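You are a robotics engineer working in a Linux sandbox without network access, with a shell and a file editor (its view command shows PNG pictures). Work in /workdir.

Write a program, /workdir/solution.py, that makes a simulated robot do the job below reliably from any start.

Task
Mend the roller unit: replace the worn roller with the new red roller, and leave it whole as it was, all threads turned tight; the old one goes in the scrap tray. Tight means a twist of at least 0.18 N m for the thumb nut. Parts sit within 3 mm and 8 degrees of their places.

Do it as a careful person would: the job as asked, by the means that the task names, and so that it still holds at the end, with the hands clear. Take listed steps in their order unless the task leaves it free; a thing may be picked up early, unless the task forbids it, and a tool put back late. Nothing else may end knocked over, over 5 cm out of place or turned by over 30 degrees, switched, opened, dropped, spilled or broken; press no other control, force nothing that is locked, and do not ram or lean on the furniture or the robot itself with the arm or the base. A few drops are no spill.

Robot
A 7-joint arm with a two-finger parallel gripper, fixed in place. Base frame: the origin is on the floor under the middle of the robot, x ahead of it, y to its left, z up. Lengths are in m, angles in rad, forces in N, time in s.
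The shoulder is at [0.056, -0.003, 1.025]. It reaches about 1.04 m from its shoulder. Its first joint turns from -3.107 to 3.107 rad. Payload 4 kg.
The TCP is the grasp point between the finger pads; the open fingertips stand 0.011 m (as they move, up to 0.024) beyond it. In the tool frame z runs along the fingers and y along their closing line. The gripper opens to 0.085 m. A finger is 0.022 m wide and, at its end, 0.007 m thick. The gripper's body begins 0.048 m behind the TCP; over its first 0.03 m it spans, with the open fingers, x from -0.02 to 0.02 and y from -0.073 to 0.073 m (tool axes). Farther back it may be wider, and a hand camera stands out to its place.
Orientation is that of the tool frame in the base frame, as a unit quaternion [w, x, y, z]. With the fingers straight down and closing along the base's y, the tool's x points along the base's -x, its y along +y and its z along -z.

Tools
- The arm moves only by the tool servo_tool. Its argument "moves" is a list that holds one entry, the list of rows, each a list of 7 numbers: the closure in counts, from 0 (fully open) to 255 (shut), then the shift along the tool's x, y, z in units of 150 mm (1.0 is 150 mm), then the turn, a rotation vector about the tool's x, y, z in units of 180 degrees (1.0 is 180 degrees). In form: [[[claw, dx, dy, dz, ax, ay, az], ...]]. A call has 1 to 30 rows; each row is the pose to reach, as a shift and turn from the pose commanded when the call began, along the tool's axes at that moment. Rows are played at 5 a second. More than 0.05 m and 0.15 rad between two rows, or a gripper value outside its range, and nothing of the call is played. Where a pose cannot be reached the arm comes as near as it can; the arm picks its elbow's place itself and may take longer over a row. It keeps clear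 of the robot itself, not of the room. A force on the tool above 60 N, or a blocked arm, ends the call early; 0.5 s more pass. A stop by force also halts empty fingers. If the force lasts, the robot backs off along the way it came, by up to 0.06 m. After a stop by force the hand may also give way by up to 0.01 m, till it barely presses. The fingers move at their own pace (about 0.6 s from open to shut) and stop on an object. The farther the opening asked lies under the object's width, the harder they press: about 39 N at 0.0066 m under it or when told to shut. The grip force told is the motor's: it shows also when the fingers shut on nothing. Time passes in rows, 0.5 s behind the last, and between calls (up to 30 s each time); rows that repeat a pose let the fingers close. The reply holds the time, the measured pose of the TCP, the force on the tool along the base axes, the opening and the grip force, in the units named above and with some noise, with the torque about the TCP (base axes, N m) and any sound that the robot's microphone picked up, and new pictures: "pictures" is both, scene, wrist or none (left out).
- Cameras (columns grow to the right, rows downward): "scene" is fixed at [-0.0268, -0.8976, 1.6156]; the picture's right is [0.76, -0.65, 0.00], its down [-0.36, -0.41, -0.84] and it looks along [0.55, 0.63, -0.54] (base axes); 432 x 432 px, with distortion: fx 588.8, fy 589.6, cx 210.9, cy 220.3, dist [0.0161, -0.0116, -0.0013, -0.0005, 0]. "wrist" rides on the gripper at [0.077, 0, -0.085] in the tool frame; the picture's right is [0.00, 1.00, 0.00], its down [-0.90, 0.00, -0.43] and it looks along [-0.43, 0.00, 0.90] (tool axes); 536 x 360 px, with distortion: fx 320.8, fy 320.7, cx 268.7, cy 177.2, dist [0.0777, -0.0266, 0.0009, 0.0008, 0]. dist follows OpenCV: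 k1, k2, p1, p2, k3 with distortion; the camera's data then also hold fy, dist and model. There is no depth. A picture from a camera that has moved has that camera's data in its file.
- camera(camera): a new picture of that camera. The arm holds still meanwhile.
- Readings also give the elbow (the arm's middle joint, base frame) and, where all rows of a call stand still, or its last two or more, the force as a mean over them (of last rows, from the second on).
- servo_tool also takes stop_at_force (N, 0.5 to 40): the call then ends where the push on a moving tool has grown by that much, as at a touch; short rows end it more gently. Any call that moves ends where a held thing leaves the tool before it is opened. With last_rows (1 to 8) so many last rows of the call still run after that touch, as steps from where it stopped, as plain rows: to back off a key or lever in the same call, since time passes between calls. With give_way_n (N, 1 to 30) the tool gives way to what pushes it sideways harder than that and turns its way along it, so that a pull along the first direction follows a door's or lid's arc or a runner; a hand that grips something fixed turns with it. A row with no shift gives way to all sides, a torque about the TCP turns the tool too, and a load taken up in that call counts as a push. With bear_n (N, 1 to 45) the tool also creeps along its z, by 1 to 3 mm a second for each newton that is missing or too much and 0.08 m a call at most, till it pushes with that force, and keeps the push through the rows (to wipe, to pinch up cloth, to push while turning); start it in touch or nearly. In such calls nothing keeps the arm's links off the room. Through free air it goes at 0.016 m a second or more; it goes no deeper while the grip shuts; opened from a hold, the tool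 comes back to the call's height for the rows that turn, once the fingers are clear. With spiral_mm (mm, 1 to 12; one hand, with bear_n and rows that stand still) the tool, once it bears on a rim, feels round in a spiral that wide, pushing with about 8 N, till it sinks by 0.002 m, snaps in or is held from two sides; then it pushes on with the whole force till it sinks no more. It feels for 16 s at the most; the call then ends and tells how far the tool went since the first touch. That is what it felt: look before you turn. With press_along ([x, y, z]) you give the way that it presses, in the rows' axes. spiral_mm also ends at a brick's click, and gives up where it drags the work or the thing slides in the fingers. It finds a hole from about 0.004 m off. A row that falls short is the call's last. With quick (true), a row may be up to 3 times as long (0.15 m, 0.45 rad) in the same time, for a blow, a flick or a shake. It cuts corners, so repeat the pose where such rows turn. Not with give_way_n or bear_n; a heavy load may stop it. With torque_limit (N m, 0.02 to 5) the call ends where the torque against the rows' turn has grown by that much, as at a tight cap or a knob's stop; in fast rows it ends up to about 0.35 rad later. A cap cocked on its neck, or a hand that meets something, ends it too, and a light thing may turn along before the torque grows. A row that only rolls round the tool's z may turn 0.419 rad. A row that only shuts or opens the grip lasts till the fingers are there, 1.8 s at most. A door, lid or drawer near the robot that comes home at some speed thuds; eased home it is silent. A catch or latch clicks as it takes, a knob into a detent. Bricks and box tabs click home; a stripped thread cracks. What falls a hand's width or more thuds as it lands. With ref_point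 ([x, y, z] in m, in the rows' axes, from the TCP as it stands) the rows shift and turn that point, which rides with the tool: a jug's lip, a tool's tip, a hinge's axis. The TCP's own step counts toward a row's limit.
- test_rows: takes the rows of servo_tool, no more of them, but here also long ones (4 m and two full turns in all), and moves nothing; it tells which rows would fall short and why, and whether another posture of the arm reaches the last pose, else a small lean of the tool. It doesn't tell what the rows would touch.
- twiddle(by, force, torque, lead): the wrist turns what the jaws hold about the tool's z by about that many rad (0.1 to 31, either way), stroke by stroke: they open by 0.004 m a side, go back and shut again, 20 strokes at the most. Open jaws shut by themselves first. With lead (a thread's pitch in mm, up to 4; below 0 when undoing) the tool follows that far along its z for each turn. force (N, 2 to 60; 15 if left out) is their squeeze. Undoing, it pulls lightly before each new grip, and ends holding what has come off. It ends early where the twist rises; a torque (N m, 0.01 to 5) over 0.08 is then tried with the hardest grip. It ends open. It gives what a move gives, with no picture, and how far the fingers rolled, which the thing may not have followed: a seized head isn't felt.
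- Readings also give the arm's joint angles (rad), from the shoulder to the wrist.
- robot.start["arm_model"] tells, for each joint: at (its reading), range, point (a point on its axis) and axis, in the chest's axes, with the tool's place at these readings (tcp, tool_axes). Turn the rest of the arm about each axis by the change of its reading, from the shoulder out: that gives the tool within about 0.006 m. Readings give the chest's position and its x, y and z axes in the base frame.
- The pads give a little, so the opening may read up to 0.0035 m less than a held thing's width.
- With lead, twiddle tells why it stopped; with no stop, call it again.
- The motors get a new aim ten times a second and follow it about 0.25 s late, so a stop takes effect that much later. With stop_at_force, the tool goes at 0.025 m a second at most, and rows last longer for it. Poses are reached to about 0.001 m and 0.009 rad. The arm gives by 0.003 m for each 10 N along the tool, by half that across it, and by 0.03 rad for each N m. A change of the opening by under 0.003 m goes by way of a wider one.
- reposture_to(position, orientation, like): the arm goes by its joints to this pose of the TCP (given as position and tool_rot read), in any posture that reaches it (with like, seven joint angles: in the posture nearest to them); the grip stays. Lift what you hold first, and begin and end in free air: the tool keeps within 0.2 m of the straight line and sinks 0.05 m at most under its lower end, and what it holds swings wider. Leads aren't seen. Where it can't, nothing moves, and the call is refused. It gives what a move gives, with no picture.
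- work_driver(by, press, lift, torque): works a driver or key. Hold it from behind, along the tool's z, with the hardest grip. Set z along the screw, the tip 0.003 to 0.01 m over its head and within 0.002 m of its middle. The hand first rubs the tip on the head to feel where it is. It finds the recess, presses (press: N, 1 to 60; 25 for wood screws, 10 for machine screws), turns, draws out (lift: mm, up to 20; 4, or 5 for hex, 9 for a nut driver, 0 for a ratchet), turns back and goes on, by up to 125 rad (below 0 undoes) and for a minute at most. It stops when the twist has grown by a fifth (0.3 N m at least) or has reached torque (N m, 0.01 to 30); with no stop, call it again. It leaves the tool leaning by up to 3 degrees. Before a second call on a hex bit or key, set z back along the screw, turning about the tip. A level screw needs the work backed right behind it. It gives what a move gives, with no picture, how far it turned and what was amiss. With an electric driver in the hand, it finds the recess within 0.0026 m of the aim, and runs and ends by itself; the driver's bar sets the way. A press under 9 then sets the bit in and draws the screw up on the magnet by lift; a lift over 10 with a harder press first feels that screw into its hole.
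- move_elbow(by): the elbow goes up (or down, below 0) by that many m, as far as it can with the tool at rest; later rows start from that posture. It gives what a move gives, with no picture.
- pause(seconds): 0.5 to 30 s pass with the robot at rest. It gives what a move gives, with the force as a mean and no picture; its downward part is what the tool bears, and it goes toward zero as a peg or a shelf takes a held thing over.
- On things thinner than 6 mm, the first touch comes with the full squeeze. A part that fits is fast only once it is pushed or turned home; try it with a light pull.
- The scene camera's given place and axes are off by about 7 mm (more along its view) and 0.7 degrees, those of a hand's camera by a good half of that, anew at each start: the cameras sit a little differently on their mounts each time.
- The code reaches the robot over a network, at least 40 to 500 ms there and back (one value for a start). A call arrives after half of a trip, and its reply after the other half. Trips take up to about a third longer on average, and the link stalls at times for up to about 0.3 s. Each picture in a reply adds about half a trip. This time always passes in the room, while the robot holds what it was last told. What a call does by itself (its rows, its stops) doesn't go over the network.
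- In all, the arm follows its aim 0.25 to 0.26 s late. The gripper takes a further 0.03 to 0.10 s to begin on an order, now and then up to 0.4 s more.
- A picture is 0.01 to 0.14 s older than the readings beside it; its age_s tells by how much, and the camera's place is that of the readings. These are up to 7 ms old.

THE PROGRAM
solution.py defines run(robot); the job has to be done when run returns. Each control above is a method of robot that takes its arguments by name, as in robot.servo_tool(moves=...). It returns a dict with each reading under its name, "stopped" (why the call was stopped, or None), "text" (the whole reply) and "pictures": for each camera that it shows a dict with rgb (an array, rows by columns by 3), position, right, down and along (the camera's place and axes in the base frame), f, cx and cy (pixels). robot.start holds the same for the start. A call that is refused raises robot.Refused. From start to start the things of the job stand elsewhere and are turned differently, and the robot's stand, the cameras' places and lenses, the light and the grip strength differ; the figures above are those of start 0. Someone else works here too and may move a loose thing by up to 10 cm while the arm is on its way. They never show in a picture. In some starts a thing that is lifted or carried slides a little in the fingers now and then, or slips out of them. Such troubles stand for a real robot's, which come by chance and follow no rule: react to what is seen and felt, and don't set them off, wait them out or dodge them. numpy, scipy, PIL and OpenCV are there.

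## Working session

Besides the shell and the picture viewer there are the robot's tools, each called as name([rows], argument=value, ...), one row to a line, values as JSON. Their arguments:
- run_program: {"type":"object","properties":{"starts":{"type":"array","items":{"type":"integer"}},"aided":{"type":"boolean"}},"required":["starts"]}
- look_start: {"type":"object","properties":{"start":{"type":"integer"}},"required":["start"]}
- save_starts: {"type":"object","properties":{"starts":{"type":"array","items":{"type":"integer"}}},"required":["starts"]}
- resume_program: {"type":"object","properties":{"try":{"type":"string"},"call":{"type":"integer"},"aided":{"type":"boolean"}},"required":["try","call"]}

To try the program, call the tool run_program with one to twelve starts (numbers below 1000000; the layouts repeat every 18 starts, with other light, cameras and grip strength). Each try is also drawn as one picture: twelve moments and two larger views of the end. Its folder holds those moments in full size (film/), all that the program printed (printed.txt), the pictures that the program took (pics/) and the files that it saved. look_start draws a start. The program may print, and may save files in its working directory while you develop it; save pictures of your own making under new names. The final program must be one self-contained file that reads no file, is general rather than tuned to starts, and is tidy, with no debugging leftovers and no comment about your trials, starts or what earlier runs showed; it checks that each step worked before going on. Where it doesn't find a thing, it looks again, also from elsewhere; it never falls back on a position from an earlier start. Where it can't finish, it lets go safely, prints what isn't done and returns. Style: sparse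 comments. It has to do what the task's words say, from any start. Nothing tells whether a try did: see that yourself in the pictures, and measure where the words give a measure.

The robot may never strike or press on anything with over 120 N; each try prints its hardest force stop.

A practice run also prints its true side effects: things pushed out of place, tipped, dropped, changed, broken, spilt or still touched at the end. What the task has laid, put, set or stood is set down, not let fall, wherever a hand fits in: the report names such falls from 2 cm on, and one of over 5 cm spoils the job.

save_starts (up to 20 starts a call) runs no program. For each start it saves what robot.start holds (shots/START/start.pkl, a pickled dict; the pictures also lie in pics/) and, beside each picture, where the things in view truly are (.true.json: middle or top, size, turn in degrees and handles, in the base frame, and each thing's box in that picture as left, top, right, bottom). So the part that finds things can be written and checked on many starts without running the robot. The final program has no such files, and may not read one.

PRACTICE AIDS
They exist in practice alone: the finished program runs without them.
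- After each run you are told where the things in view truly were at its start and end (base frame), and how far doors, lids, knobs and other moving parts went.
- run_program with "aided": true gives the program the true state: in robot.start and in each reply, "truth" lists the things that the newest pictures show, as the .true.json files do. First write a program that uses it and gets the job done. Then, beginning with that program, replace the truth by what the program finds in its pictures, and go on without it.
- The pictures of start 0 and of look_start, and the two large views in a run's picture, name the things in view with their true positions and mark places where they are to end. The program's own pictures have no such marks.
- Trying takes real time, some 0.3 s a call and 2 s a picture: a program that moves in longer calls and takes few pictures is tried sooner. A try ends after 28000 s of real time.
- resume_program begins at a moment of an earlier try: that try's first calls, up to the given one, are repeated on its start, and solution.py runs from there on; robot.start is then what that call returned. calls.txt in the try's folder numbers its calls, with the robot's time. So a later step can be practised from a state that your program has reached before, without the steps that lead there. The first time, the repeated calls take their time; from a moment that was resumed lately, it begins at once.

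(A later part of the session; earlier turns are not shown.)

```bash
cd /workdir; cat dev/src/2_parts.py
```

```text
# ---------------------------------------------------------------- the parts
# An outline gives the edges that an eye sees, as rows of point and tangent. It is
# in the part's frame: origin in the middle of the foot, x along the length.

def circle(radius, z, x=0.0, y=0.0):
    a = np.linspace(0, 2 * PI, max(12, int(2 * PI * radius / 0.0012)), endpoint=False)
    c, s = np.cos(a), np.sin(a)
    return np.c_[x + radius * c, y + radius * s, z + 0 * a, -s, c, 0 * a]


def line(a, b, step=0.003):
    a, b = vec(*a), vec(*b)
    n = max(2, int(norm(b - a) / step))
    return np.c_[a + np.outer((np.arange(n) + 0.5) / n, b - a), np.tile((b - a) / norm(b - a), (n, 1))]


def silhouette(corners, eye):
    """The edges of a box at which a face that the eye sees meets one that it does not."""
    corners, edges = np.array(corners), []
    facing = np.array([eye < corners[0], eye > corners[1]])
    for axis, i, j in product(np.flatnonzero(corners[1] - corners[0] > 0.008), (0, 1), (0, 1)):
        u, v = (axis + 1) % 3, (axis + 2) % 3
        if facing[i, u] != facing[j, v]:
            ends = corners.copy()
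            ends[:, u], ends[:, v] = corners[i, u], corners[j, v]
            edges.append(line(*ends, 0.0015 if axis else 0.003))
    return np.vstack(edges)


def unhidden(edges, blocks, eye):
    edges = np.vstack(edges)
    return edges[~np.any([Box(ORIGIN, *corners).hides(eye, edges[:, :3]) for corners in blocks], axis=0)]


def tube(radius, rings, low, high, eye):
    edges = []
    for z, facing in ((high, eye[2] > high), (low, eye[2] < low)):
        rim = circle(radius, z)
        edges += [rim, *(circle(r, z) for r in rings)] if facing else [rim[rim[:, :2] @ eye[:2] > radius ** 2]]
    distance = norm(eye[:2])
    if distance > 1.5 * radius:
        for side in (-1, 1):
            a = np.arctan2(eye[1], eye[0]) + side * np.arccos(radius / distance)
            x, y = radius * np.cos(a), radius * np.sin(a)
            edges.append(line((x, y, low), (x, y, high), 0.0018))
    return np.vstack(edges)


def nut_outline(eye):
    if eye[2] > 0:
        return tube(0.0135, [0.0033], 0.005, 0.017, eye)
    return np.vstack([tube(0.0135, [], 0.005, 0.017, eye), circle(HUB, 0), circle(0.0033, 0)])


def barrel(radius, height, streaks, eye):
    """A cylinder seen from its side: its rims, its sides, and lines along it at these angles from the eye."""
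    rims = np.vstack([circle(radius - 0.0003, z) for z in (0.0002, height - 0.0002)])
    lines = [line(foot + UP * 0.001, foot + UP * (height - 0.001), 0.001)
             for foot in (spin(np.arctan2(eye[1], eye[0]) + a)[:, 0] * radius for a in (-1.52, *streaks, 1.52))]
    return np.vstack([rims[rims[:, :2] @ eye[:2] > 0.4 * radius * norm(eye[:2])], *lines])


def sleeve_outline(eye):
    if abs(eye[2]) < 0.9 * norm(eye[:2]):
        # Its ends mirror the bench, and its polished side is streaked.
        return barrel(0.008, 0.014, (-0.4, 0.0, 0.4), eye)
    bevel = circle(0.0068, 0.014)
    facing = (bevel[:, :2] @ eye[:2] > 0) & (eye[2] > 0.05)
    return np.vstack([tube(0.008, [0.0033], 0.0012, 0.0133, eye), bevel[facing]])


def collar_outline(eye):
    if abs(eye[2]) < 0.25 * norm(eye[:2]):
        return barrel(0.009, 0.009, (), eye)
    if abs(eye[2]) < 0.9 * norm(eye[:2]):
        return tube(0.009, [0.0047], 0.0005, 0.0085, eye)
    return tube(0.009, [0.0047], 0.0012, 0.0083, eye)


def roller_outline(eye):
    return tube(0.0158, [0.0075, 0.0046], 0, 0.05, eye)


def guard_outline(eye):
    flange, handle = GUARD.blocks
    edges = [silhouette(flange, eye), *(circle(0.0036, 0.004 * (eye[2] > 0), x) for x in STUDS)]
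    if eye[2] > 1.5 * abs(eye[1]):
        # From above, only the bevelled ends of the handle stand out from the flange.
        ends = [side * x for side in (-1, 1) for x in ((0.0373, 0.0403) if side * eye[0] > 0.04 else (0.039,))]
        edges += [line((x, -0.006, 0.02), (x, 0.006, 0.02), 0.0015) for x in ends]
    else:
        rim = silhouette(((-0.0395, -0.0075, 0.004), (0.0395, 0.0075, 0.0195)), eye)
        edges.append(rim[rim[:, 2] > 0.006])
    return unhidden(edges, [flange, block(0.036, 0.006, 0.018)], eye)


def plate_outline(eye):
    flange, face = silhouette(PLATE.blocks[0], eye), 0.005 * (eye[2] > 0)
    lips = [line((-0.05, y, 0.0165), (0.05, y, 0.0165)) for y in (-0.028, 0.028)]
    holes = [circle(0.0046, face, x) for x in SHAFTS] + [circle(0.0036, face, x) for x in STUDS]
    return unhidden([flange[(np.abs(flange[:, 0]) > 0.06) | (eye[2] < 0)], *lips, *holes], PLATE.blocks, eye)


def guard_crest(eye):
    return silhouette(((-0.039, -0.006, 0.0195), (0.039, 0.006, 0.0195)), eye)


def plate_crest(eye):
    return np.vstack([line((-0.05, y, 0.0165), (0.05, y, 0.0165)) for y in (-0.025, 0.025)])


def tray_outline(eye):
    rim = silhouette(((-0.07, -0.055, 0.038), (0.07, 0.055, 0.038)), eye)
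    return rim[(np.abs(rim[:, 0]) < 0.06) | (np.abs(rim[:, 1]) < 0.045)]


def unit_outline(eye):
    """The whole unit: guard, tops of the nuts, and the washers of the base."""
    guard = silhouette(((-0.102, -0.017, 0.105), (0.102, 0.017, 0.109)), eye)
    nuts = [circle(r, 0.126, x) for r, x in product((0.0135, 0.0032), STUDS)]
    washers = [circle(0.0077, 0.007, x, y) for x, y in product((-0.118, 0.118), (-0.026, 0.026))]
    return np.vstack([guard[np.abs(guard[:, 0]) < 0.068], *nuts, unhidden(washers, [block(0.105, 0.031, 0.126)], eye)])


@dataclass(eq=False)
class Part:
    name: str
    colour: str
    outline: Callable
    size: tuple             # half length, half width, height
    middle: float           # height of the middle of its bulk
    width: float = 0.0      # where it is gripped
    tips: float = 0.0       # fingertips above its foot when it is gripped
    seat: float = 0.0       # its foot above the bench when it is fitted
    station: float = 0.0    # its place along the unit
    berth: tuple = ()       # where it best waits, in the unit's frame
    blocks: tuple = ()
    crest: Callable = None  # the outline of what tells its top from its underside
    pose: Pose = None
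    lost: bool = False

    @property
    def round(self):
        return self.size[0] == self.size[1]

    @property
    def is_nut(self):
        return self.outline is nut_outline

    @property
    def upright(self):
        return self.pose.R[2, 2] > 0.99

    def on_side(self, pose):
        _, y, z = np.abs(pose.R[2])
        return z < (0.7 if self.round else y)

    def boxes(self, pose):
        return [Box(pose, *corners) for corners in self.blocks or [block(*self.size)]]

    def points(self, pose):
        if self.round:
            ring = np.array([spin(a)[:, 0] for a in np.arange(16) * PI / 8] + [np.zeros(3)]) * self.size[0]
            return pose.out(np.vstack([ring + UP * z for z in np.linspace(0, self.size[2], 4)]))
        return np.vstack([box.points(0.01) for box in self.boxes(pose)])

    def underside(self, pose):
        return self.points(pose)[:, 2].min()

    def settled(self, pose, level):
        """The rest that it tips into from this pose."""
        x, y, z = pose.R[:, 2]
        heading, tip = pose.heading, 0 if z > 0 or (self.round and not self.is_nut) else PI
        if self.on_side(pose):
            heading, tip = np.arctan2(x, -y), PI / 2
        return self.rested(spin(heading) @ turn([tip, 0, 0]), pose.out(UP * self.middle), level)

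    def rested(self, axes, middle=np.zeros(3), level=0.0):
        pose = Pose(middle - axes[:, 2] * self.middle, axes)
        return pose.shifted(UP * (level - self.underside(pose)))

    def contour(self, margin):
        """Points around the level section through its middle, this far outside of it."""
        x, y = self.size[0] + margin, self.size[1] + margin
        if self.round:
            return circle(x, 0)[::2, :3]
        corners = [(x, y, 0), (-x, y, 0), (-x, -y, 0), (x, -y, 0)]
        return np.vstack([line(corners[k - 1], corners[k], 0.012)[:, :3] for k in range(4)])

    def rests(self):
        """The ways it can rest: its axes, and the height of its middle."""
        if not self.round:
            return [(np.eye(3), self.middle)]
        sides = np.arange(0, 2 * PI if self.is_nut else PI, PI / 16)
        rests = [(np.eye(3), self.middle)] + [(spin(a) @ turn([PI / 2, 0, 0]), self.size[0]) for a in sides]
        return rests + [(turn([PI, 0, 0]), self.size[2] - self.middle)] * self.is_nut


STUDS, STUD_TOP = (0.088, -0.088), 0.119
SHAFTS, SHAFT_TOP = (0.044, 0.0, -0.044), 0.094
THREAD_PITCH, THREAD_LENGTH = 0.001, 0.0065
BASE = block(0.129, 0.038, 0.007)
FRAME = [BASE, block(0.102, 0.028, 0.026),
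         *(block(0.007, 0.007, 0.013, x, y) for x, y in product((-0.118, 0.118), (-0.026, 0.026))),
         *(block(0.006, 0.006, 0.086, x) for x in STUDS), *(block(0.003, 0.003, STUD_TOP, x) for x in STUDS),
         *(block(0.004, 0.004, SHAFT_TOP, x) for x in SHAFTS)]
HUB = 0.008             # the radius of a thumb nut's hub
TRAY_FLOOR = 0.004

NUT = Part("thumb nut", "black", nut_outline, (0.0135, 0.0135, 0.017), 0.011, 0.027, 0.0045, 0.109)
SLEEVE = Part("spacer sleeve", "steel", sleeve_outline, (0.008, 0.008, 0.014), 0.007, 0.016, 0.0025, 0.091)
COLLAR = Part("thrust collar", "blue", collar_outline, (0.009, 0.009, 0.009), 0.0045, 0.018, 0.002, 0.076)
ROLLER = Part("red roller", "red", roller_outline, (0.016, 0.016, 0.05), 0.025, 0.032, 0.027, 0.026)
GUARD = Part("finger guard", "yellow", guard_outline, (0.102, 0.017, 0.02), 0.003, 0.016, 0.0065, 0.105,
             blocks=(block(0.102, 0.017, 0.004), block(0.04, 0.008, 0.02)), crest=guard_crest)
PLATE = Part("top plate", "grey", plate_outline, (0.102, 0.028, 0.017), 0.004, 0.056, 0.0025, 0.086,
             blocks=(block(0.102, 0.028, 0.005), *(block(0.05, 0.0015, 0.017, 0, y) for y in (-0.0265, 0.0265))),
             crest=plate_crest)
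TRAY = Part("scrap tray", "grey", tray_outline, (0.07, 0.055, 0.038), 0.019,
            blocks=(block(0.067, 0.052, TRAY_FLOOR), *(block(0.002, 0.055, 0.038, x) for x in (-0.068, 0.068)),
                    *(block(0.07, 0.002, 0.038, 0, y) for y in (-0.053, 0.053))))


@dataclass
class Grasp:
    pose: Pose
    width: float
    opening: float
    depth: float = 0.006    # from the fingertips back to where the part is pinched
    room: float = 0.0

    @classmethod
    def of(cls, part, pose, yaw, pitch=0.0, width=None, spare=0.014, higher=0.0, at=None):
        """The fingers close level. An upright part has its usual hold; at is another one, in its own frame."""
        width = width or part.width
        axes, slant = tool_axes(yaw, pitch), abs(np.sin(pitch))
        if at is None and pose.R[2, 2] > 0.99:
            ahead, depth = 0.0, 0.006
            pinch = pose.p + UP * (part.tips + higher + 0.011 * slant + depth * np.cos(pitch))
        else:
            pinch = pose.out(UP * part.middle if at is None else at)
            height = pinch[2] - part.underside(pose)
            if part.round and not part.on_side(pose):
                pinch[2] += part.size[2] / 2 - height
                height = part.size[2] / 2
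            ahead = -0.002 * np.sign(pitch)
            deepest = 0.014 if part.round else 0.009 + width / 2 * abs(pose.R[2, 1])
            depth = min(deepest, (height - 0.0015 - higher - (0.011 - abs(ahead)) * slant) / np.cos(pitch))
        return cls(Pose(pinch - axes @ vec(ahead, 0, fingertip(width) - depth), axes),
                   width, min(width + spare, WIDEST), depth)

    @property
    def pinch(self):
        return self.pose.out(UP * (fingertip(self.width) - self.depth))

    def moved(self, pinch, pitch):
        axes = tool_axes(yaw_of(self.pose.R), pitch)
        return replace(self, pose=Pose(pinch - axes[:, 2] * (fingertip(self.width) - self.depth), axes))

    def points(self):
        return self.pose.out(hand_points(round(self.opening, 3)))

    def is_like(self, other):
        return norm(self.pose.p - other.pose.p) < 0.01 and norm(rotvec_of(self.pose.R.T @ other.pose.R)) < 0.2


SLIDING = (0.003, 0.003, 1e-5, 1e-5, 1e-5, 0.1)


def evidence(view, part, pose, blockers=()):
    """Edge support for a part in this pose, less where its colour is missing. Loose parts come with blockers."""
    loose = part.round and len(blockers) > 0
    solids = [box for box in blockers if max(box.half[:2]) > 0.005]
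    if loose and any(box.distance(pose.out(UP * part.middle)) < 0.3 * min(part.size) for box in solids):
        return 0.0
    upright, (radius, _, height) = pose.R[2, 2] > 0.9, part.size
    if loose and part.on_side(pose):
        inside = barrel(radius, height, (-0.8, 0.0, 0.8), pose.into(view.cam.p))[:, :3]
        inside = 0.75 * inside + 0.25 * UP * part.middle
        score = float(view.share(part.colour, pose.out(inside))) / 0.8
    else:
        inside = part.contour(-0.003) + UP * (height if part.round and upright else part.middle)
        score = float(view.share(part.colour, pose.out(inside))) / (0.8 if loose else 0.4)
    score = min(score, 1.0)
    if part.is_nut and abs(pose.R[2, 2]) > 0.9:
        top = Pose(pose.p + UP * height * upright, np.eye(3))
        hub_shows = view.align(lambda eye: circle(HUB, 0), top, lattice(0.003, 0.0004))[0] > 0.48
        score *= 0.35 if hub_shows == upright else 1.0
    around = pose.out(UP * part.middle) + circle(np.hypot(radius, height / 2) + 0.003, 0)[:, :3]
    return score * view.support(part.outline, pose, blockers, all_round=loose and view.share("bench", around) < 0.85)


def sightings(view, part, places, step, blockers=()):
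    """Poses in which the picture shows a part resting at about one of the places, the likeliest first."""
    inside, outside, guesses = part.contour(-0.7 * min(step, 0.004)), part.contour(step), []
    for height in {height for _, height in part.rests()}:
        middles = places + UP * height
        middles = middles[view.share(part.colour, middles[:, None] + lattice(0.008, 0.004)) > 0.2]
        middles = middles[view.sees(middles, blockers)]
        if part.round:
            middles = middles[view.share(part.colour, middles[:, None] + inside) > 0.3]
            guesses += [(0, middle, axes) for middle in middles for axes, h in part.rests() if h == height]
            continue
        for axes in map(spin, np.arange(0, PI, step / part.size[0])):
            merit = view.share(part.colour, middles[:, None] + inside @ axes.T)
            good = np.flatnonzero(merit > 0.6)
            merit = merit[good] - 0.6 * view.share(part.colour, middles[good, None] + outside @ axes.T)
            guesses += [(m, middles[k], axes) for m, k in zip(merit, good) if m > 0.5]
    if not part.round:
        guesses = sorted(guesses, key=lambda guess: -guess[0])[:24]
    pixel = (view.cam.p[2] - places[0, 2]) / view.focal[0] if guesses else 1.0
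    shifts = lattice(step * (0.72 if part.round else 1.3), 1.5 * pixel)
    turns = (0.0,) if part.round else np.linspace(-0.5, 0.5, 5) * step / part.size[0]
    rough = [view.align(part.outline, Pose(middle - axes[:, 2] * part.middle, axes), shifts, turns)
             for _, middle, axes in guesses]
    found = []
    for score, pose in sorted(rough, key=lambda item: -item[0]):
        if score < 0.25 or len(found) == 8:
            break
        if all(norm(pose.p - other.p) > 0.006 or pose.R[:, 2] @ other.R[:, 2] < 0.7 for _, other in found):
            pose = fit([view], part.outline, pose, SLIDING, blockers=blockers)
            found.append((evidence(view, part, pose, blockers), pose))
    return sorted(found, key=lambda item: -item[0])


def skeleton(part):
    """A few points of its outline and of its core, about the middle of the flange or of the round body."""
    x, y, z = part.size
    if part.round:
        rim = tube(x, [], part.middle - z, z - part.middle, vec(1, 0, 1))
        rim = rim[np.linspace(0, len(rim) - 1, 30).astype(int)]
        return rim, 0.7 * rim[::2, :3]
    rim = np.vstack([line((-x, s * y, 0), (x, s * y, 0), 0.028) for s in (-1, 1)]
                    + [line((s * x, -y, 0), (s * x, y, 0), 0.6 * y) for s in (-1, 1)])
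    return rim, rim[:14, :3] * (1, 0.3, 0)


def facing(axes, sights):
    """For each axis, the rows of a frame that has it as z and leans towards the line of sight with its x."""
    axes = axes * np.sign((axes * sights).sum(1, keepdims=True))
    sides = np.cross(axes, sights)
    sides /= norm(sides)[:, None]
    return np.stack([np.cross(sides, axes), sides, axes], axis=1)


def rough_frames(views, part, near, clearance):
    """A random search for the frames of the part's skeleton that best match the pictures."""
    rim, core = skeleton(part)

    def merit(states, blur=None):
        """A state is a position, with roll, slope and heading."""
        axes, middles = Rotation.from_euler("xyz", states[:, 3:]).as_matrix().transpose(0, 2, 1), states[:, None, :3]
        colour, edges = [], []
        for view in views:
            if part.round:
                axes = facing(axes[:, 2], view.cam.p - states[:, :3])
            colour.append(view.share(part.colour, middles + core @ axes))
            edges.append(view.nearness(middles + rim[:, :3] @ axes, rim[:, 3:] @ axes, blur) if blur else 1.0)
        score = np.minimum(np.mean(colour, axis=0), 0.7 if part.round else 1.0) * np.mean(edges, axis=0)
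        return score * (1 + 60 * np.clip(clearance(middles + core @ axes).min(1), -0.01, 0) if blur else 1.0)

    random = np.random.default_rng(0)
    states = random.uniform(-1, 1, (120000, 6)) * (0.15, 0.15, 1, PI / 2, 0.9, PI / 2)
    states[:, 4] *= random.random(len(states)) ** 3
    states[:, 2] = np.abs(part.size[0] * np.sin(states[:, 4])) + part.middle + 0.135 * np.abs(states[:, 2]) ** 2.5
    states[:, :3] += near
    states = states[np.argsort(-merit(states))[:20000]]
    stride = vec(0.0008, 0.0008, 0.0008, 0.03, 0.008, 0.008) * (vec(0.5, 0.5, 0.5, 1.5, 4, 4) if part.round else 1)
    for step, blur in enumerate(np.geomspace(8 if part.round else 12, 2, 14)):
        states = states[np.argsort(-merit(states, blur))[:max(60, int(500 * 0.75 ** step))]]
        steps = random.normal(0, blur, (len(states), 24, 6)) * stride * (random.random((len(states), 24, 6)) < 0.5)
        tries = np.concatenate([states[:, None], states[:, None] + steps], axis=1)
        states = tries[np.arange(len(tries)), merit(tries.reshape(-1, 6), blur).reshape(-1, 25).argmax(1)]
    frames = []
    for state in states[np.argsort(-merit(states, 2))]:
        frame = Pose(state[:3], Rotation.from_euler("xyz", state[3:]).as_matrix())
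        if all(norm(frame.p - other.p) > 0.008 or abs(frame.R[:, 2] @ other.R[:, 2]) < 0.97 for other in frames):
            frames.append(frame)
    return frames[:5]


def tumbled(views, part, near, obstacles):
    """Evidence for a part in any attitude near this place on the bench, and its likeliest pose."""
    obstacles, found = [box for box in obstacles if box.plan_distance(near) < 0.3], []
    freedom = (0.004, 0.004, 0.004, 0.15, *((0.15, 1e-5) if part.round else (0.04, 0.04)))

    def clearance(points):
        return np.min([points[..., 2] - near[2], *(box.distance(points) for box in obstacles)], axis=0)

    for frame in rough_frames(views, part, near, clearance):
        pair = [fit(views, part.outline, frame * Pose(-axes[:, 2] * part.middle, axes), freedom, frame.R, obstacles,
                    (5, 3, 2, 1.5)) for axes in (np.eye(3), turn([PI, 0, 0]))]
        up = max(pair, key=lambda pose: pose.R[2, 2])
        for pose in [up] if part.round and not part.is_nut else pair:
            score = np.mean([evidence(view, part, pose, obstacles) for view in views])
            if part.crest and up.R[2, 2] > 0.85:
                crest_shows = np.mean([view.support(part.crest, up, obstacles) for view in views]) > 0.7
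                score *= 1.0 if crest_shows == (pose is up) else 0.8
            # It neither floats nor sinks into anything.
            amiss = max(abs(clearance(part.points(pose)).min()) - 0.003, 0)
            found.append((score * (1 - 30 * min(amiss, 0.01)), pose))
    score, pose = max(found, key=lambda item: item[0])
    # Of the poses that look alike, the one with y upwards; a round part then has a level x.
    x, y, _ = pose.R[2]
    return score, Pose(pose.p, pose.R @ spin(np.arctan2(-x, y) if part.round else PI * (y < 0)))
```

```bash
cd /workdir; cat dev/src/1_view.py; cat dev/harness.py dev/torture.py dev/res.sh dev/build.sh; cat /tmp/a.py
```

```text
# ---------------------------------------------------------------- pictures

DIRECTIONS = np.arange(12) * PI / 12
BENCH_GREEN = vec(-0.2, 0.0, -0.11)     # logarithms of red, green and blue over green


def sample(image, uv):
    flat = np.ascontiguousarray(uv, np.float32).reshape(-1, 2)
    padded = np.zeros((len(flat) // 4096 + 1) * 8192, np.float32).reshape(-1, 2)
    padded[:len(flat)] = flat
    values = cv2.remap(image, padded.reshape(-1, 4096, 2), None, cv2.INTER_LINEAR)
    return values.reshape(len(padded), -1)[:len(flat)].reshape(uv.shape[:-1] + image.shape[2:])


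def camera_pose(picture):
    u, _, vt = np.linalg.svd(np.array([picture[k] for k in ("right", "down", "along")], float).T)
    return Pose(vec(*picture["position"]), u @ vt)


class View:
    """A picture of the hand camera; eye is that camera's pose in the tool frame."""

    def __init__(self, picture, tool, gap, eye):
        rgb = picture["rgb"].astype(np.float32)
        self.focal = vec(picture["f"], picture.get("fy", picture["f"]))
        self.centre = vec(picture["cx"], picture["cy"])
        self.dist = vec(*picture.get("dist", np.zeros(5)))
        self.cam = self.given = tool * eye
        tone = cv2.GaussianBlur(np.sqrt(rgb + 4) * 16, (0, 0), 0.7)
        self.gx = cv2.Scharr(tone, cv2.CV_32F, 1, 0) / 32
        self.gy = cv2.Scharr(tone, cv2.CV_32F, 0, 1) / 32
        xx, yy, xy = (self.gx ** 2).mean(2), (self.gy ** 2).mean(2), (self.gx * self.gy).mean(2)
        self.grain = max(0.8, 3 * float(np.sqrt(np.percentile(xx + yy, 35))))
        self.slant = np.dstack([xx - yy, 2 * xy]) / (xx + yy + self.grain ** 2)[..., None]
        fingers = self.finger_mask(rgb.shape[:2], tool, gap)
        self.open = np.pad(1 - fingers[3:-3, 3:-3], 3).astype(np.float32)
        self.colour = self.classify(rgb, fingers > 0)

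    def finger_mask(self, shape, tool, gap):
        mask, half, tip = np.zeros(shape, np.uint8), gap / 2, fingertip(gap)
        links = ((0.0115, 0.008, 0.0), (0.009, 0.016, 0.006), (0.016, 0.03, 0.04), (0.02, 0.045, 0.055))
        for side, (thick, outer, back) in product((-1, 1), links):
            link = Box(tool, (-thick, side * half, -0.06), (thick, side * (half + outer), tip - back))
            cv2.fillConvexPoly(mask, cv2.convexHull(self.project(link.points(0.01)).round().astype(np.int32)), 1)
        return mask

    def classify(self, rgb, fingers):
        tone = np.log(cv2.GaussianBlur(rgb, (0, 0), 1.0) + 6)
        # The grey fingers give a rough white balance, the green bench a finer one.
        tone -= np.median(tone[fingers] - tone[fingers][:, 1:2], axis=0)
        cast = tone - tone[..., 1:2] - BENCH_GREEN
        if (norm(cast) < 0.12).mean() > 0.05:
            tone -= np.median(cast[norm(cast) < 0.12], axis=0)
        r, g, b = tone.transpose(2, 0, 1)
        green = (g - r > 0.07) & (g - b > 0.04) & (g - (r + b) / 2 > 0.08)
        level = np.median(g[green] if green.any() else g)
        masks = {"bench": green & (g > level - 0.75),
                 "yellow": (g - b > 0.6) & (r - g > 0) & (r - g < 0.45) & (r > level - 0.35),
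                 "red": (r - g > 0.65) & (g - b < 0.33),
                 "blue": (b - r > 0.45) & (b - g > 0.15),
                 "brown": (r - g > 0.2) & (r - g < 0.65) & (g - b > 0.12) & (g - b < 0.55)}
        masks["grey"] = ~(masks["bench"] | masks["yellow"] | masks["red"] | masks["blue"])
        masks["black"] = masks["grey"] & (g < level - 0.1)
        masks["steel"] = masks["grey"] - 0.62 * masks["black"]      # it may mirror the dark hand
        return {name: np.float32(mask) * self.open for name, mask in masks.items()}

    def correct(self, mount):
        self.cam = self.given * Pose(mount[:3], turn(mount[3:]))

    def project(self, points):
        c = self.cam.into(points)
        depth = np.maximum(c[..., 2], 1e-3)
        x, y = np.clip(c[..., 0] / depth, -1.3, 1.3), np.clip(c[..., 1] / depth, -1.0, 1.0)
        k1, k2, p1, p2, k3 = self.dist
        r2 = x * x + y * y
        k = 1 + r2 * (k1 + r2 * (k2 + r2 * k3))
        return np.stack([x * k + 2 * p1 * x * y + p2 * (r2 + 2 * x * x),
                         y * k + p1 * (r2 + 2 * y * y) + 2 * p2 * x * y], -1) * self.focal + self.centre

    def sees(self, points, blockers=()):
        seen = sample(self.open, self.project(points)) > 0.9
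        for blocker in blockers:
            seen &= ~blocker.hides(self.cam.p, points)
        return seen

    def share(self, colour, points):
        """How much of the points (last axis but one) has the colour; little if few are in view."""
        uv = self.project(points)
        seen = np.maximum(sample(self.open, uv).mean(-1), 0.5)
        return sample(self.colour[colour], uv).mean(-1) / seen

    def normals(self, points, tangents):
        uv = self.project(points)
        t = self.project(points + tangents * 1e-4) - uv
        t /= norm(t)[..., None] + 1e-12
        return uv, np.stack([-t[..., 1], t[..., 0]], -1)

    def agreement(self, uv, n):
        """Per point, near 1 where the picture has an edge with this normal."""
        s = sample(self.slant, uv)
        return s[..., 0] * (n[..., 0] ** 2 - n[..., 1] ** 2) + s[..., 1] * 2 * n[..., 0] * n[..., 1]

    @cached_property
    def edge_distances(self):
        """How far each pixel is from an edge, for each of twelve directions of its normal, one below the other."""
        angle, faint = np.arctan2(self.slant[..., 1], self.slant[..., 0]) / 2, norm(self.slant) * self.open < 0.6
        return np.vstack([cv2.distanceTransform(np.uint8(faint | (np.abs(wrap(angle - a, PI)) > 0.2)), cv2.DIST_L2, 3)
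                          for a in DIRECTIONS])

    def nearness(self, points, tangents, blur):
        """Like share, but of the points that lie within about so many pixels of an edge in their direction."""
        uv, n = self.normals(points, tangents)
        seen = sample(self.open, uv)
        uv[..., 1] += len(self.open) * (np.round(np.arctan2(n[..., 1], n[..., 0]) * 12 / PI) % 12)
        near = seen / (1 + (sample(self.edge_distances, uv) / blur) ** 2)
        return near.mean(-1) / np.maximum(seen.mean(-1), 0.7)

    def find_edges(self, uv, n, reach):
        """The nearest clear edge across each outline point: pixel, normal, weight."""
        steps = np.arange(-reach - 0.5, reach + 0.6, 0.25)
        grid = uv[:, None] + steps[None, :, None] * n[:, None]
        gx, gy, nx, ny = sample(self.gx, grid), sample(self.gy, grid), n[:, None, 0:1], n[:, None, 1:2]
        across = ((gx * nx + gy * ny) ** 2).mean(-1)
        along = ((gy * nx - gx * ny) ** 2).mean(-1)
        strength = np.sqrt(across)
        inner = strength[:, 1:-1]
        peak = (inner >= strength[:, :-2]) & (inner > strength[:, 2:]) & (across > 3 * along)[:, 1:-1]
        clear = inner / (inner + 2 * self.grain)
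        merit = peak * (inner > 0.7 * self.grain) * clear * np.exp(-0.5 * (steps[1:-1] / reach) ** 2)
        row, best = np.arange(len(uv)), merit.argmax(1) + 1
        a, b, c = (strength[row, best + k] for k in (-1, 0, 1))
        shift = steps[best] + 0.25 * np.clip((a - c) / (2 * (a - 2 * b + c) - 1e-9), -0.5, 0.5)
        return uv + shift[:, None] * n, n, (merit.max(1) > 0) * clear[row, best - 1]

    def trace(self, outline, pose, blockers=()):
        """The outline's visible points in the part's frame, with their pixels and normals."""
        edges = outline(pose.into(self.cam.p))
        edges = edges[self.sees(pose.out(edges[:, :3]), blockers)]
        return edges[:, :3], *self.normals(pose.out(edges[:, :3]), edges[:, 3:] @ pose.R.T)

    def support(self, outline, pose, blockers=(), all_round=False):
        """How much of the outline shows. All round, its weakest direction counts: a straight edge won't do."""
        points, uv, n = self.trace(outline, pose, blockers)
        agreement = self.agreement(uv, n)
        mean = float(agreement.sum()) / max(len(points), 50)
        if not all_round:
            return mean
        weights = (n @ [np.cos(DIRECTIONS), np.sin(DIRECTIONS)]) ** 6
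        return min(mean, float(((agreement @ weights + 1.5 * mean) / (weights.sum(0) + 3)).min()))

    def align(self, outline, pose, shifts, turns=(0.0,), blockers=()):
        """The best support among these shifts and turns about the vertical, and its pose."""
        best = (0.0, pose)
        for angle in turns:
            turned = Pose(pose.p, spin(angle) @ pose.R)
            points, _, n = self.trace(outline, turned, blockers)
            if len(points) >= 30:
                some = np.linspace(0, len(points) - 1, min(len(points), 120)).astype(int)
                scores = self.agreement(self.project(turned.out(points[some]) + shifts[:, None]), n[some]).mean(1)
                if scores.max() > best[0]:
                    best = (float(scores.max()), turned.shifted(shifts[scores.argmax()]))
        return best


def fit(views, outline, pose, freedom, axes=np.eye(3), blockers=(), reaches=(3, 2, 1.5), mount=None):
    """Move a pose onto the pictures' edges, along and about the axes as far as freedom allows.

    A correction of the camera's mount, if given, is refined in place along with it."""
    spread = np.r_[freedom, [0.004] * 3 + [0.01] * 3 if mount is not None else []]

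    def moved(x):
        d = x * spread
        if mount is not None:
            mount[:] = d[6:]
            for view in views:
                view.correct(mount)
        return Pose(pose.p + axes @ d[:3], turn(axes @ d[3:6]) @ pose.R)

    def misfit(x, found, scale):
        now, errors = moved(x), [x]
        for view, points, pixels, normals, weight in found:
            off = ((view.project(now.out(points)) - pixels) * normals).sum(1) / scale
            errors.append(weight * np.sign(off) * np.sqrt(np.log1p(off ** 2)))
        return np.concatenate(errors)

    x = np.r_[np.zeros(6), mount / spread[6:] if mount is not None else []]
    for reach in reaches:
        now = moved(x)
        traces = [(view, *view.trace(outline, now, blockers)) for view in views]
        found = [(view, points, *view.find_edges(uv, n, reach)) for view, points, uv, n in traces if len(points)]
        x = least_squares(misfit, x, args=(found, reach / 4), max_nfev=20).x
    return moved(x)




# ---------------------------------------------------------------- test harness
import base64, zlib, builtins, os, pickle, sys, traceback
_run, _evidence = run, evidence
LOG = open("log.txt", "w", buffering=1)
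CFG = dict(budget=6000, calls=3500)
STATE = dict(job=None, clock=0, calls=0, pics=0)
def log(*a): builtins.print(*a, file=LOG)
def dump_state(job):
    b = job.bench
    return dict(level=b.level, unit=(b.unit.p, b.unit.R), bare=np.packbits(b.inland < 0), eye=(job.arm.eye.p, job.arm.eye.R), opening=job.arm.opening, model=job.arm.robot.start["arm_model"],
                parts=[q.pose and (q.pose.p, q.pose.R, q.lost, q.station) for q in b.parts], known=len(b.fixed) < len(FRAME) + 3)
def load_state(robot, d):
    tap = Tap(robot); tap.start = dict(robot.start, arm_model=d["model"], pictures=dict(wrist=dict(position=(0, 0, 0), right=(1, 0, 0), down=(0, 1, 0), along=(0, 0, 1))))
    job = Job(tap); b = job.bench; b.level = d["level"]; job.place_unit(Pose(*d["unit"])); job.arm.eye = Pose(*d["eye"]); job.arm.opening = d["opening"]
    bare = np.unpackbits(d["bare"])[:b.inland.size].reshape(b.inland.shape)
    b.inland = b.CELL * (cv2.distanceTransform(1 - bare, cv2.DIST_L2, 5) - cv2.distanceTransform(bare, cv2.DIST_L2, 5))
    for q, v in zip(b.parts, d["parts"]):
        if v: q.pose, q.lost, q.station = Pose(v[0], v[1]), v[2], v[3]
    if d["known"]: del b.fixed[len(FRAME) + SHAFTS.index(job.worn.station)]
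    return job
def drops(wanted, seed=None, chance=1.0, most=99):
    left = [most]
    """Open the fingers somewhere on a carry; wanted maps a part's name to the number of drops."""
    rng = np.random.default_rng(seed if seed is not None else int.from_bytes(os.urandom(4), "little"))
    def meddle(tap, name, kw):
        job, f, who = STATE["job"], sys._getframe(2), []
        while f and len(who) < 6: who.append(f.f_code.co_name); f = f.f_back
        if name != "servo_tool" or not job.held or "travel" not in who or not wanted.get(job.held.name): return
        rows = kw["moves"][0]
        if len(rows) < 5 or (job.arm.pose * job.grip).p[2] < job.bench.level + 0.06 and "insert" not in who and "scrap" not in who: return
        if rng.random() > chance or left[0] <= 0: return
        wanted[job.held.name] -= 1; left[0] -= 1
        k = int(rng.integers(1, len(rows) - 1)) if "insert" in who else int(rng.integers(1, max(2, int(len(rows) * 0.6))))
        if rng.random() < 0.35: k = len(rows) - 1 - int(rng.integers(0, 3)) if "insert" in who else int(rng.integers(0, 3))
        rows = rows + [rows[-1]] * 2
        wide = float(max(0, 255 * (1 - (job.arm.gap + 0.008) / WIDEST)))
        kw["moves"] = [rows[:k] + [[wide] + r[1:] for r in rows[k:k + 2]] + [[255.0] + rows[k + 1][1:]] * 4]
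        log("## DROP", job.held.name, "row", k, "of", len(rows)); builtins.print("%.0f" % STATE["clock"], "DROP", job.held.name, who[2:5])
    CFG["meddle"] = meddle
def print(*a):
    log("##", "%.0f" % STATE["clock"], "call", STATE["calls"], *a)
    if STATE["job"].bench.unit and not STATE["job"].held: pickle.dump(dump_state(STATE["job"]), open("state_%04d.st" % STATE["calls"], "wb"))
    if not str(a[0]).startswith("done"): builtins.print("%.0f" % STATE["clock"], *[str(x)[:160] for x in a])
def evidence(view, part, pose, blockers=()):
    e = _evidence(view, part, pose, blockers)
    if sys._getframe(1).f_code.co_name != "<listcomp>" and sys._getframe(1).f_code.co_name != "tumbled" and (e > 0.25 or sys._getframe(1).f_code.co_name != "sightings"):
        log("     ev", sys._getframe(1).f_code.co_name, part.name, "%.2f" % e, np.round(pose.p, 4), "h %.3f up %.2f" % (pose.heading, pose.R[2, 2]))
    return e
_tumbled = tumbled
def tumbled(views, part, near, obstacles):
    s, pose = _tumbled(views, part, near, obstacles)
    log("     ev tumbled", part.name, "%.2f" % s, np.round(pose.out(UP * part.size[2] / 2), 4), "h %.3f tilt %.0f" % (pose.heading, np.degrees(np.arccos(np.clip(pose.R[2, 2], -1, 1)))))
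    return s, pose
class Spent(BaseException): pass
class Tap:
    def __init__(s, robot):
        s.robot, s.start, s.Refused = robot, robot.start, robot.Refused
    def __getattr__(s, name):
        def call(**kw):
            if STATE["clock"] > CFG["budget"] or STATE["calls"] > CFG["calls"]: raise Spent()
            if "meddle" in CFG: CFG["meddle"](s, name, kw)
            f, who = sys._getframe(1), []
            while f and len(who) < 7 and f.f_code.co_name not in ("run", "<lambda>"):
                who.append(f.f_code.co_name); f = f.f_back
            r = getattr(s.robot, name)(**kw)
            STATE["clock"] = r["clock"]; STATE["calls"] += 1
            w, x, y, z = r["tool_rot"]; R = Rotation.from_quat([x, y, z, w]).as_matrix()
            log(STATE["calls"], "%.1f" % r["clock"], "<".join(w_ for w_ in who if w_ not in ("play", "follow", "stay")), len(kw["moves"][0]) if "moves" in kw else name,
                {k: v for k, v in kw.items() if k not in ("moves", "like")} or "", r["position"], "yaw %.3f tilt %.3f" % (yaw_of(R), np.arccos(min(1, -R[2, 2]))), "J[%s]" % " ".join("%.1f" % a for a in r["joint angles"]),
                "F", r["contact_force"], "M", r["moment"], "gap", r["finger_gap"], r["grasp_force"], "STOP %s" % r["stopped"] if r.get("stopped") else "",
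                *[l for l in r["text"].split("\n") if l.split(":")[0] not in KNOWN and not l.startswith(("joints allow", "mean force", "stops so far", "stopped in row"))])
            for P in r.get("pictures", {}).values():
                STATE["pics"] += 1; job = STATE["job"]
                n = "%03d_%s" % (STATE["pics"], [w_ for w_ in who if w_ not in ("play", "stay", "look", "view_from", "view_of_unit", "<listcomp>")][0])
                pickle.dump(dict(P=P, p=vec(*r["position"]), R=R, gap=r["finger_gap"], eye=(job.arm.eye.p, job.arm.eye.R), truth=r.get("truth"), clock=r["clock"],
                                 unit=job.bench.unit and (job.bench.unit.p, job.bench.unit.R), held=job.held and (job.held.name, job.grip.p, job.grip.R),
                                 parts={q.name: (q.pose.p, q.pose.R, q.lost, q.station) for q in job.bench.parts if q.pose}), open(n + ".pkl", "wb"))
                log("   PIC", n, "; ".join("%s %s y%s t%s" % (t["name"], t.get("centre", t.get("top")), t.get("yaw"), t.get("tilt")) for t in r.get("truth") or [] if "knurled" not in t["name"] and "guide" not in t["name"]))
            return r
        return call
KNOWN = {"clock", "position", "tool_rot", "contact_force", "moment", "finger_gap", "grasp_force", "joint angles", "elbow", "chest position", "chest axes", "stopped", ""}
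_init = Job.__init__
def _hook(self, robot): STATE["job"] = self; _init(self, robot)
Job.__init__ = _hook
def run(robot):
    try:
        if "resume" in CFG: CFG["resume"](load_state(robot, pickle.loads(zlib.decompress(base64.b64decode(CFG["state"])))))
        else: _run(Tap(robot))
    except Spent: builtins.print("BUDGET SPENT")
    except Exception: traceback.print_exc(file=LOG); builtins.print(traceback.format_exc()[-700:])
    builtins.print("clock %(clock).0f calls %(calls)d pics %(pics)d" % STATE)
drops({n: 2 for n in ("left thumb nut", "right thumb nut", "left spacer sleeve", "right spacer sleeve", "thrust collar", "worn roller", "red roller", "finger guard", "top plate")}, chance=0.4, most=6)
#!/bin/bash
# res.sh STATEFILE 'python body using job' : solution.py = source + harness + state + script
cd /workdir; python3 - "$1" "$2" <<'P' > /tmp/extra.py
import sys,base64,zlib,textwrap
print('CFG["state"]=%r'%base64.b64encode(zlib.compress(open(sys.argv[1],'rb').read())).decode())
print('def _resume(job):\n'+textwrap.indent(sys.argv[2],'    ')+'\nCFG["resume"]=_resume')
P
dev/build.sh dev/harness.py /tmp/extra.py
#!/bin/bash
cd /workdir; cat dev/src/*.py "$@" > solution.py; python3 -c "import ast;ast.parse(open('/workdir/solution.py').read())" && wc -l solution.py
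exec(open('/workdir/dev/tools.py').read())
os.chdir('/tmp'); exec(open('/workdir/dev/harness.py').read())
import sys
class Rb:
    Refused=Exception
    start=pickle.load(open('/workdir/shots/0/start.pkl','rb'))
ims=[]
for st,c,h in (('028_start16/state_0213.st',(0.4839,-0.1616),1.875),('028_start11/state_0289.st',(0.4262,-0.1691),1.568)):
    job=load_state(Rb(),pickle.load(open('/workdir/runs/'+st,'rb'))); b=job.bench; part=job.plate
    part.pose=part.rested(spin(h)@turn([PI,0,0]),vec(*c,0),b.level); part.lost=False
    obstacles=b.obstacles(part)+[Box(b.unit,*block(0.104,0.03,0.126))]
    spots=b.unit.out([*part.berth,0])+lattice(0.8,0.025); spots=spots[b.bare_around(spots)>0.04]
    for q in range(8):
        rest=part.rested(spin(b.unit.heading+q*PI/4)@turn([PI,0,0]))
        gs=job.somersault(part,rest,rest.heading); hand=np.vstack([g.points() for g in gs]); body=part.points(rest)+UP*.001
        w=np.array([all(job.arm.works_at(g.pose.shifted(s),0.08) for g in gs) for s in spots])
        ok=[s for s in spots[w] if Box(b.unit,*BASE).plan_distance(body+s).min()>0.028 and b.headroom(body+s,.02,obstacles)>0 and b.headroom(hand+s,.012,obstacles)>-.001]
        im=np.dstack([(b.inland<0)*90]*3).astype(np.uint8)
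        for o in obstacles: im[o.plan_distance(b.cells+UP*b.level)<0.002]=(0,0,255)
        for S,col in ((spots[w],(255,120,0)),(ok,(0,255,0))):
            for s in S: cv2.circle(im,(int((s[1]+.8)/.004),int((s[0]-.1)/.004)),1,col,-1)
        im=im[::-1,::-1][40:,30:350].copy(); cv2.putText(im,'%s yaw %.0f: %d'%(st[4:11],np.degrees(rest.heading),len(ok)),(3,12),0,.4,(0,255,255),1); ims.append(im)
sheet(ims,4)
```

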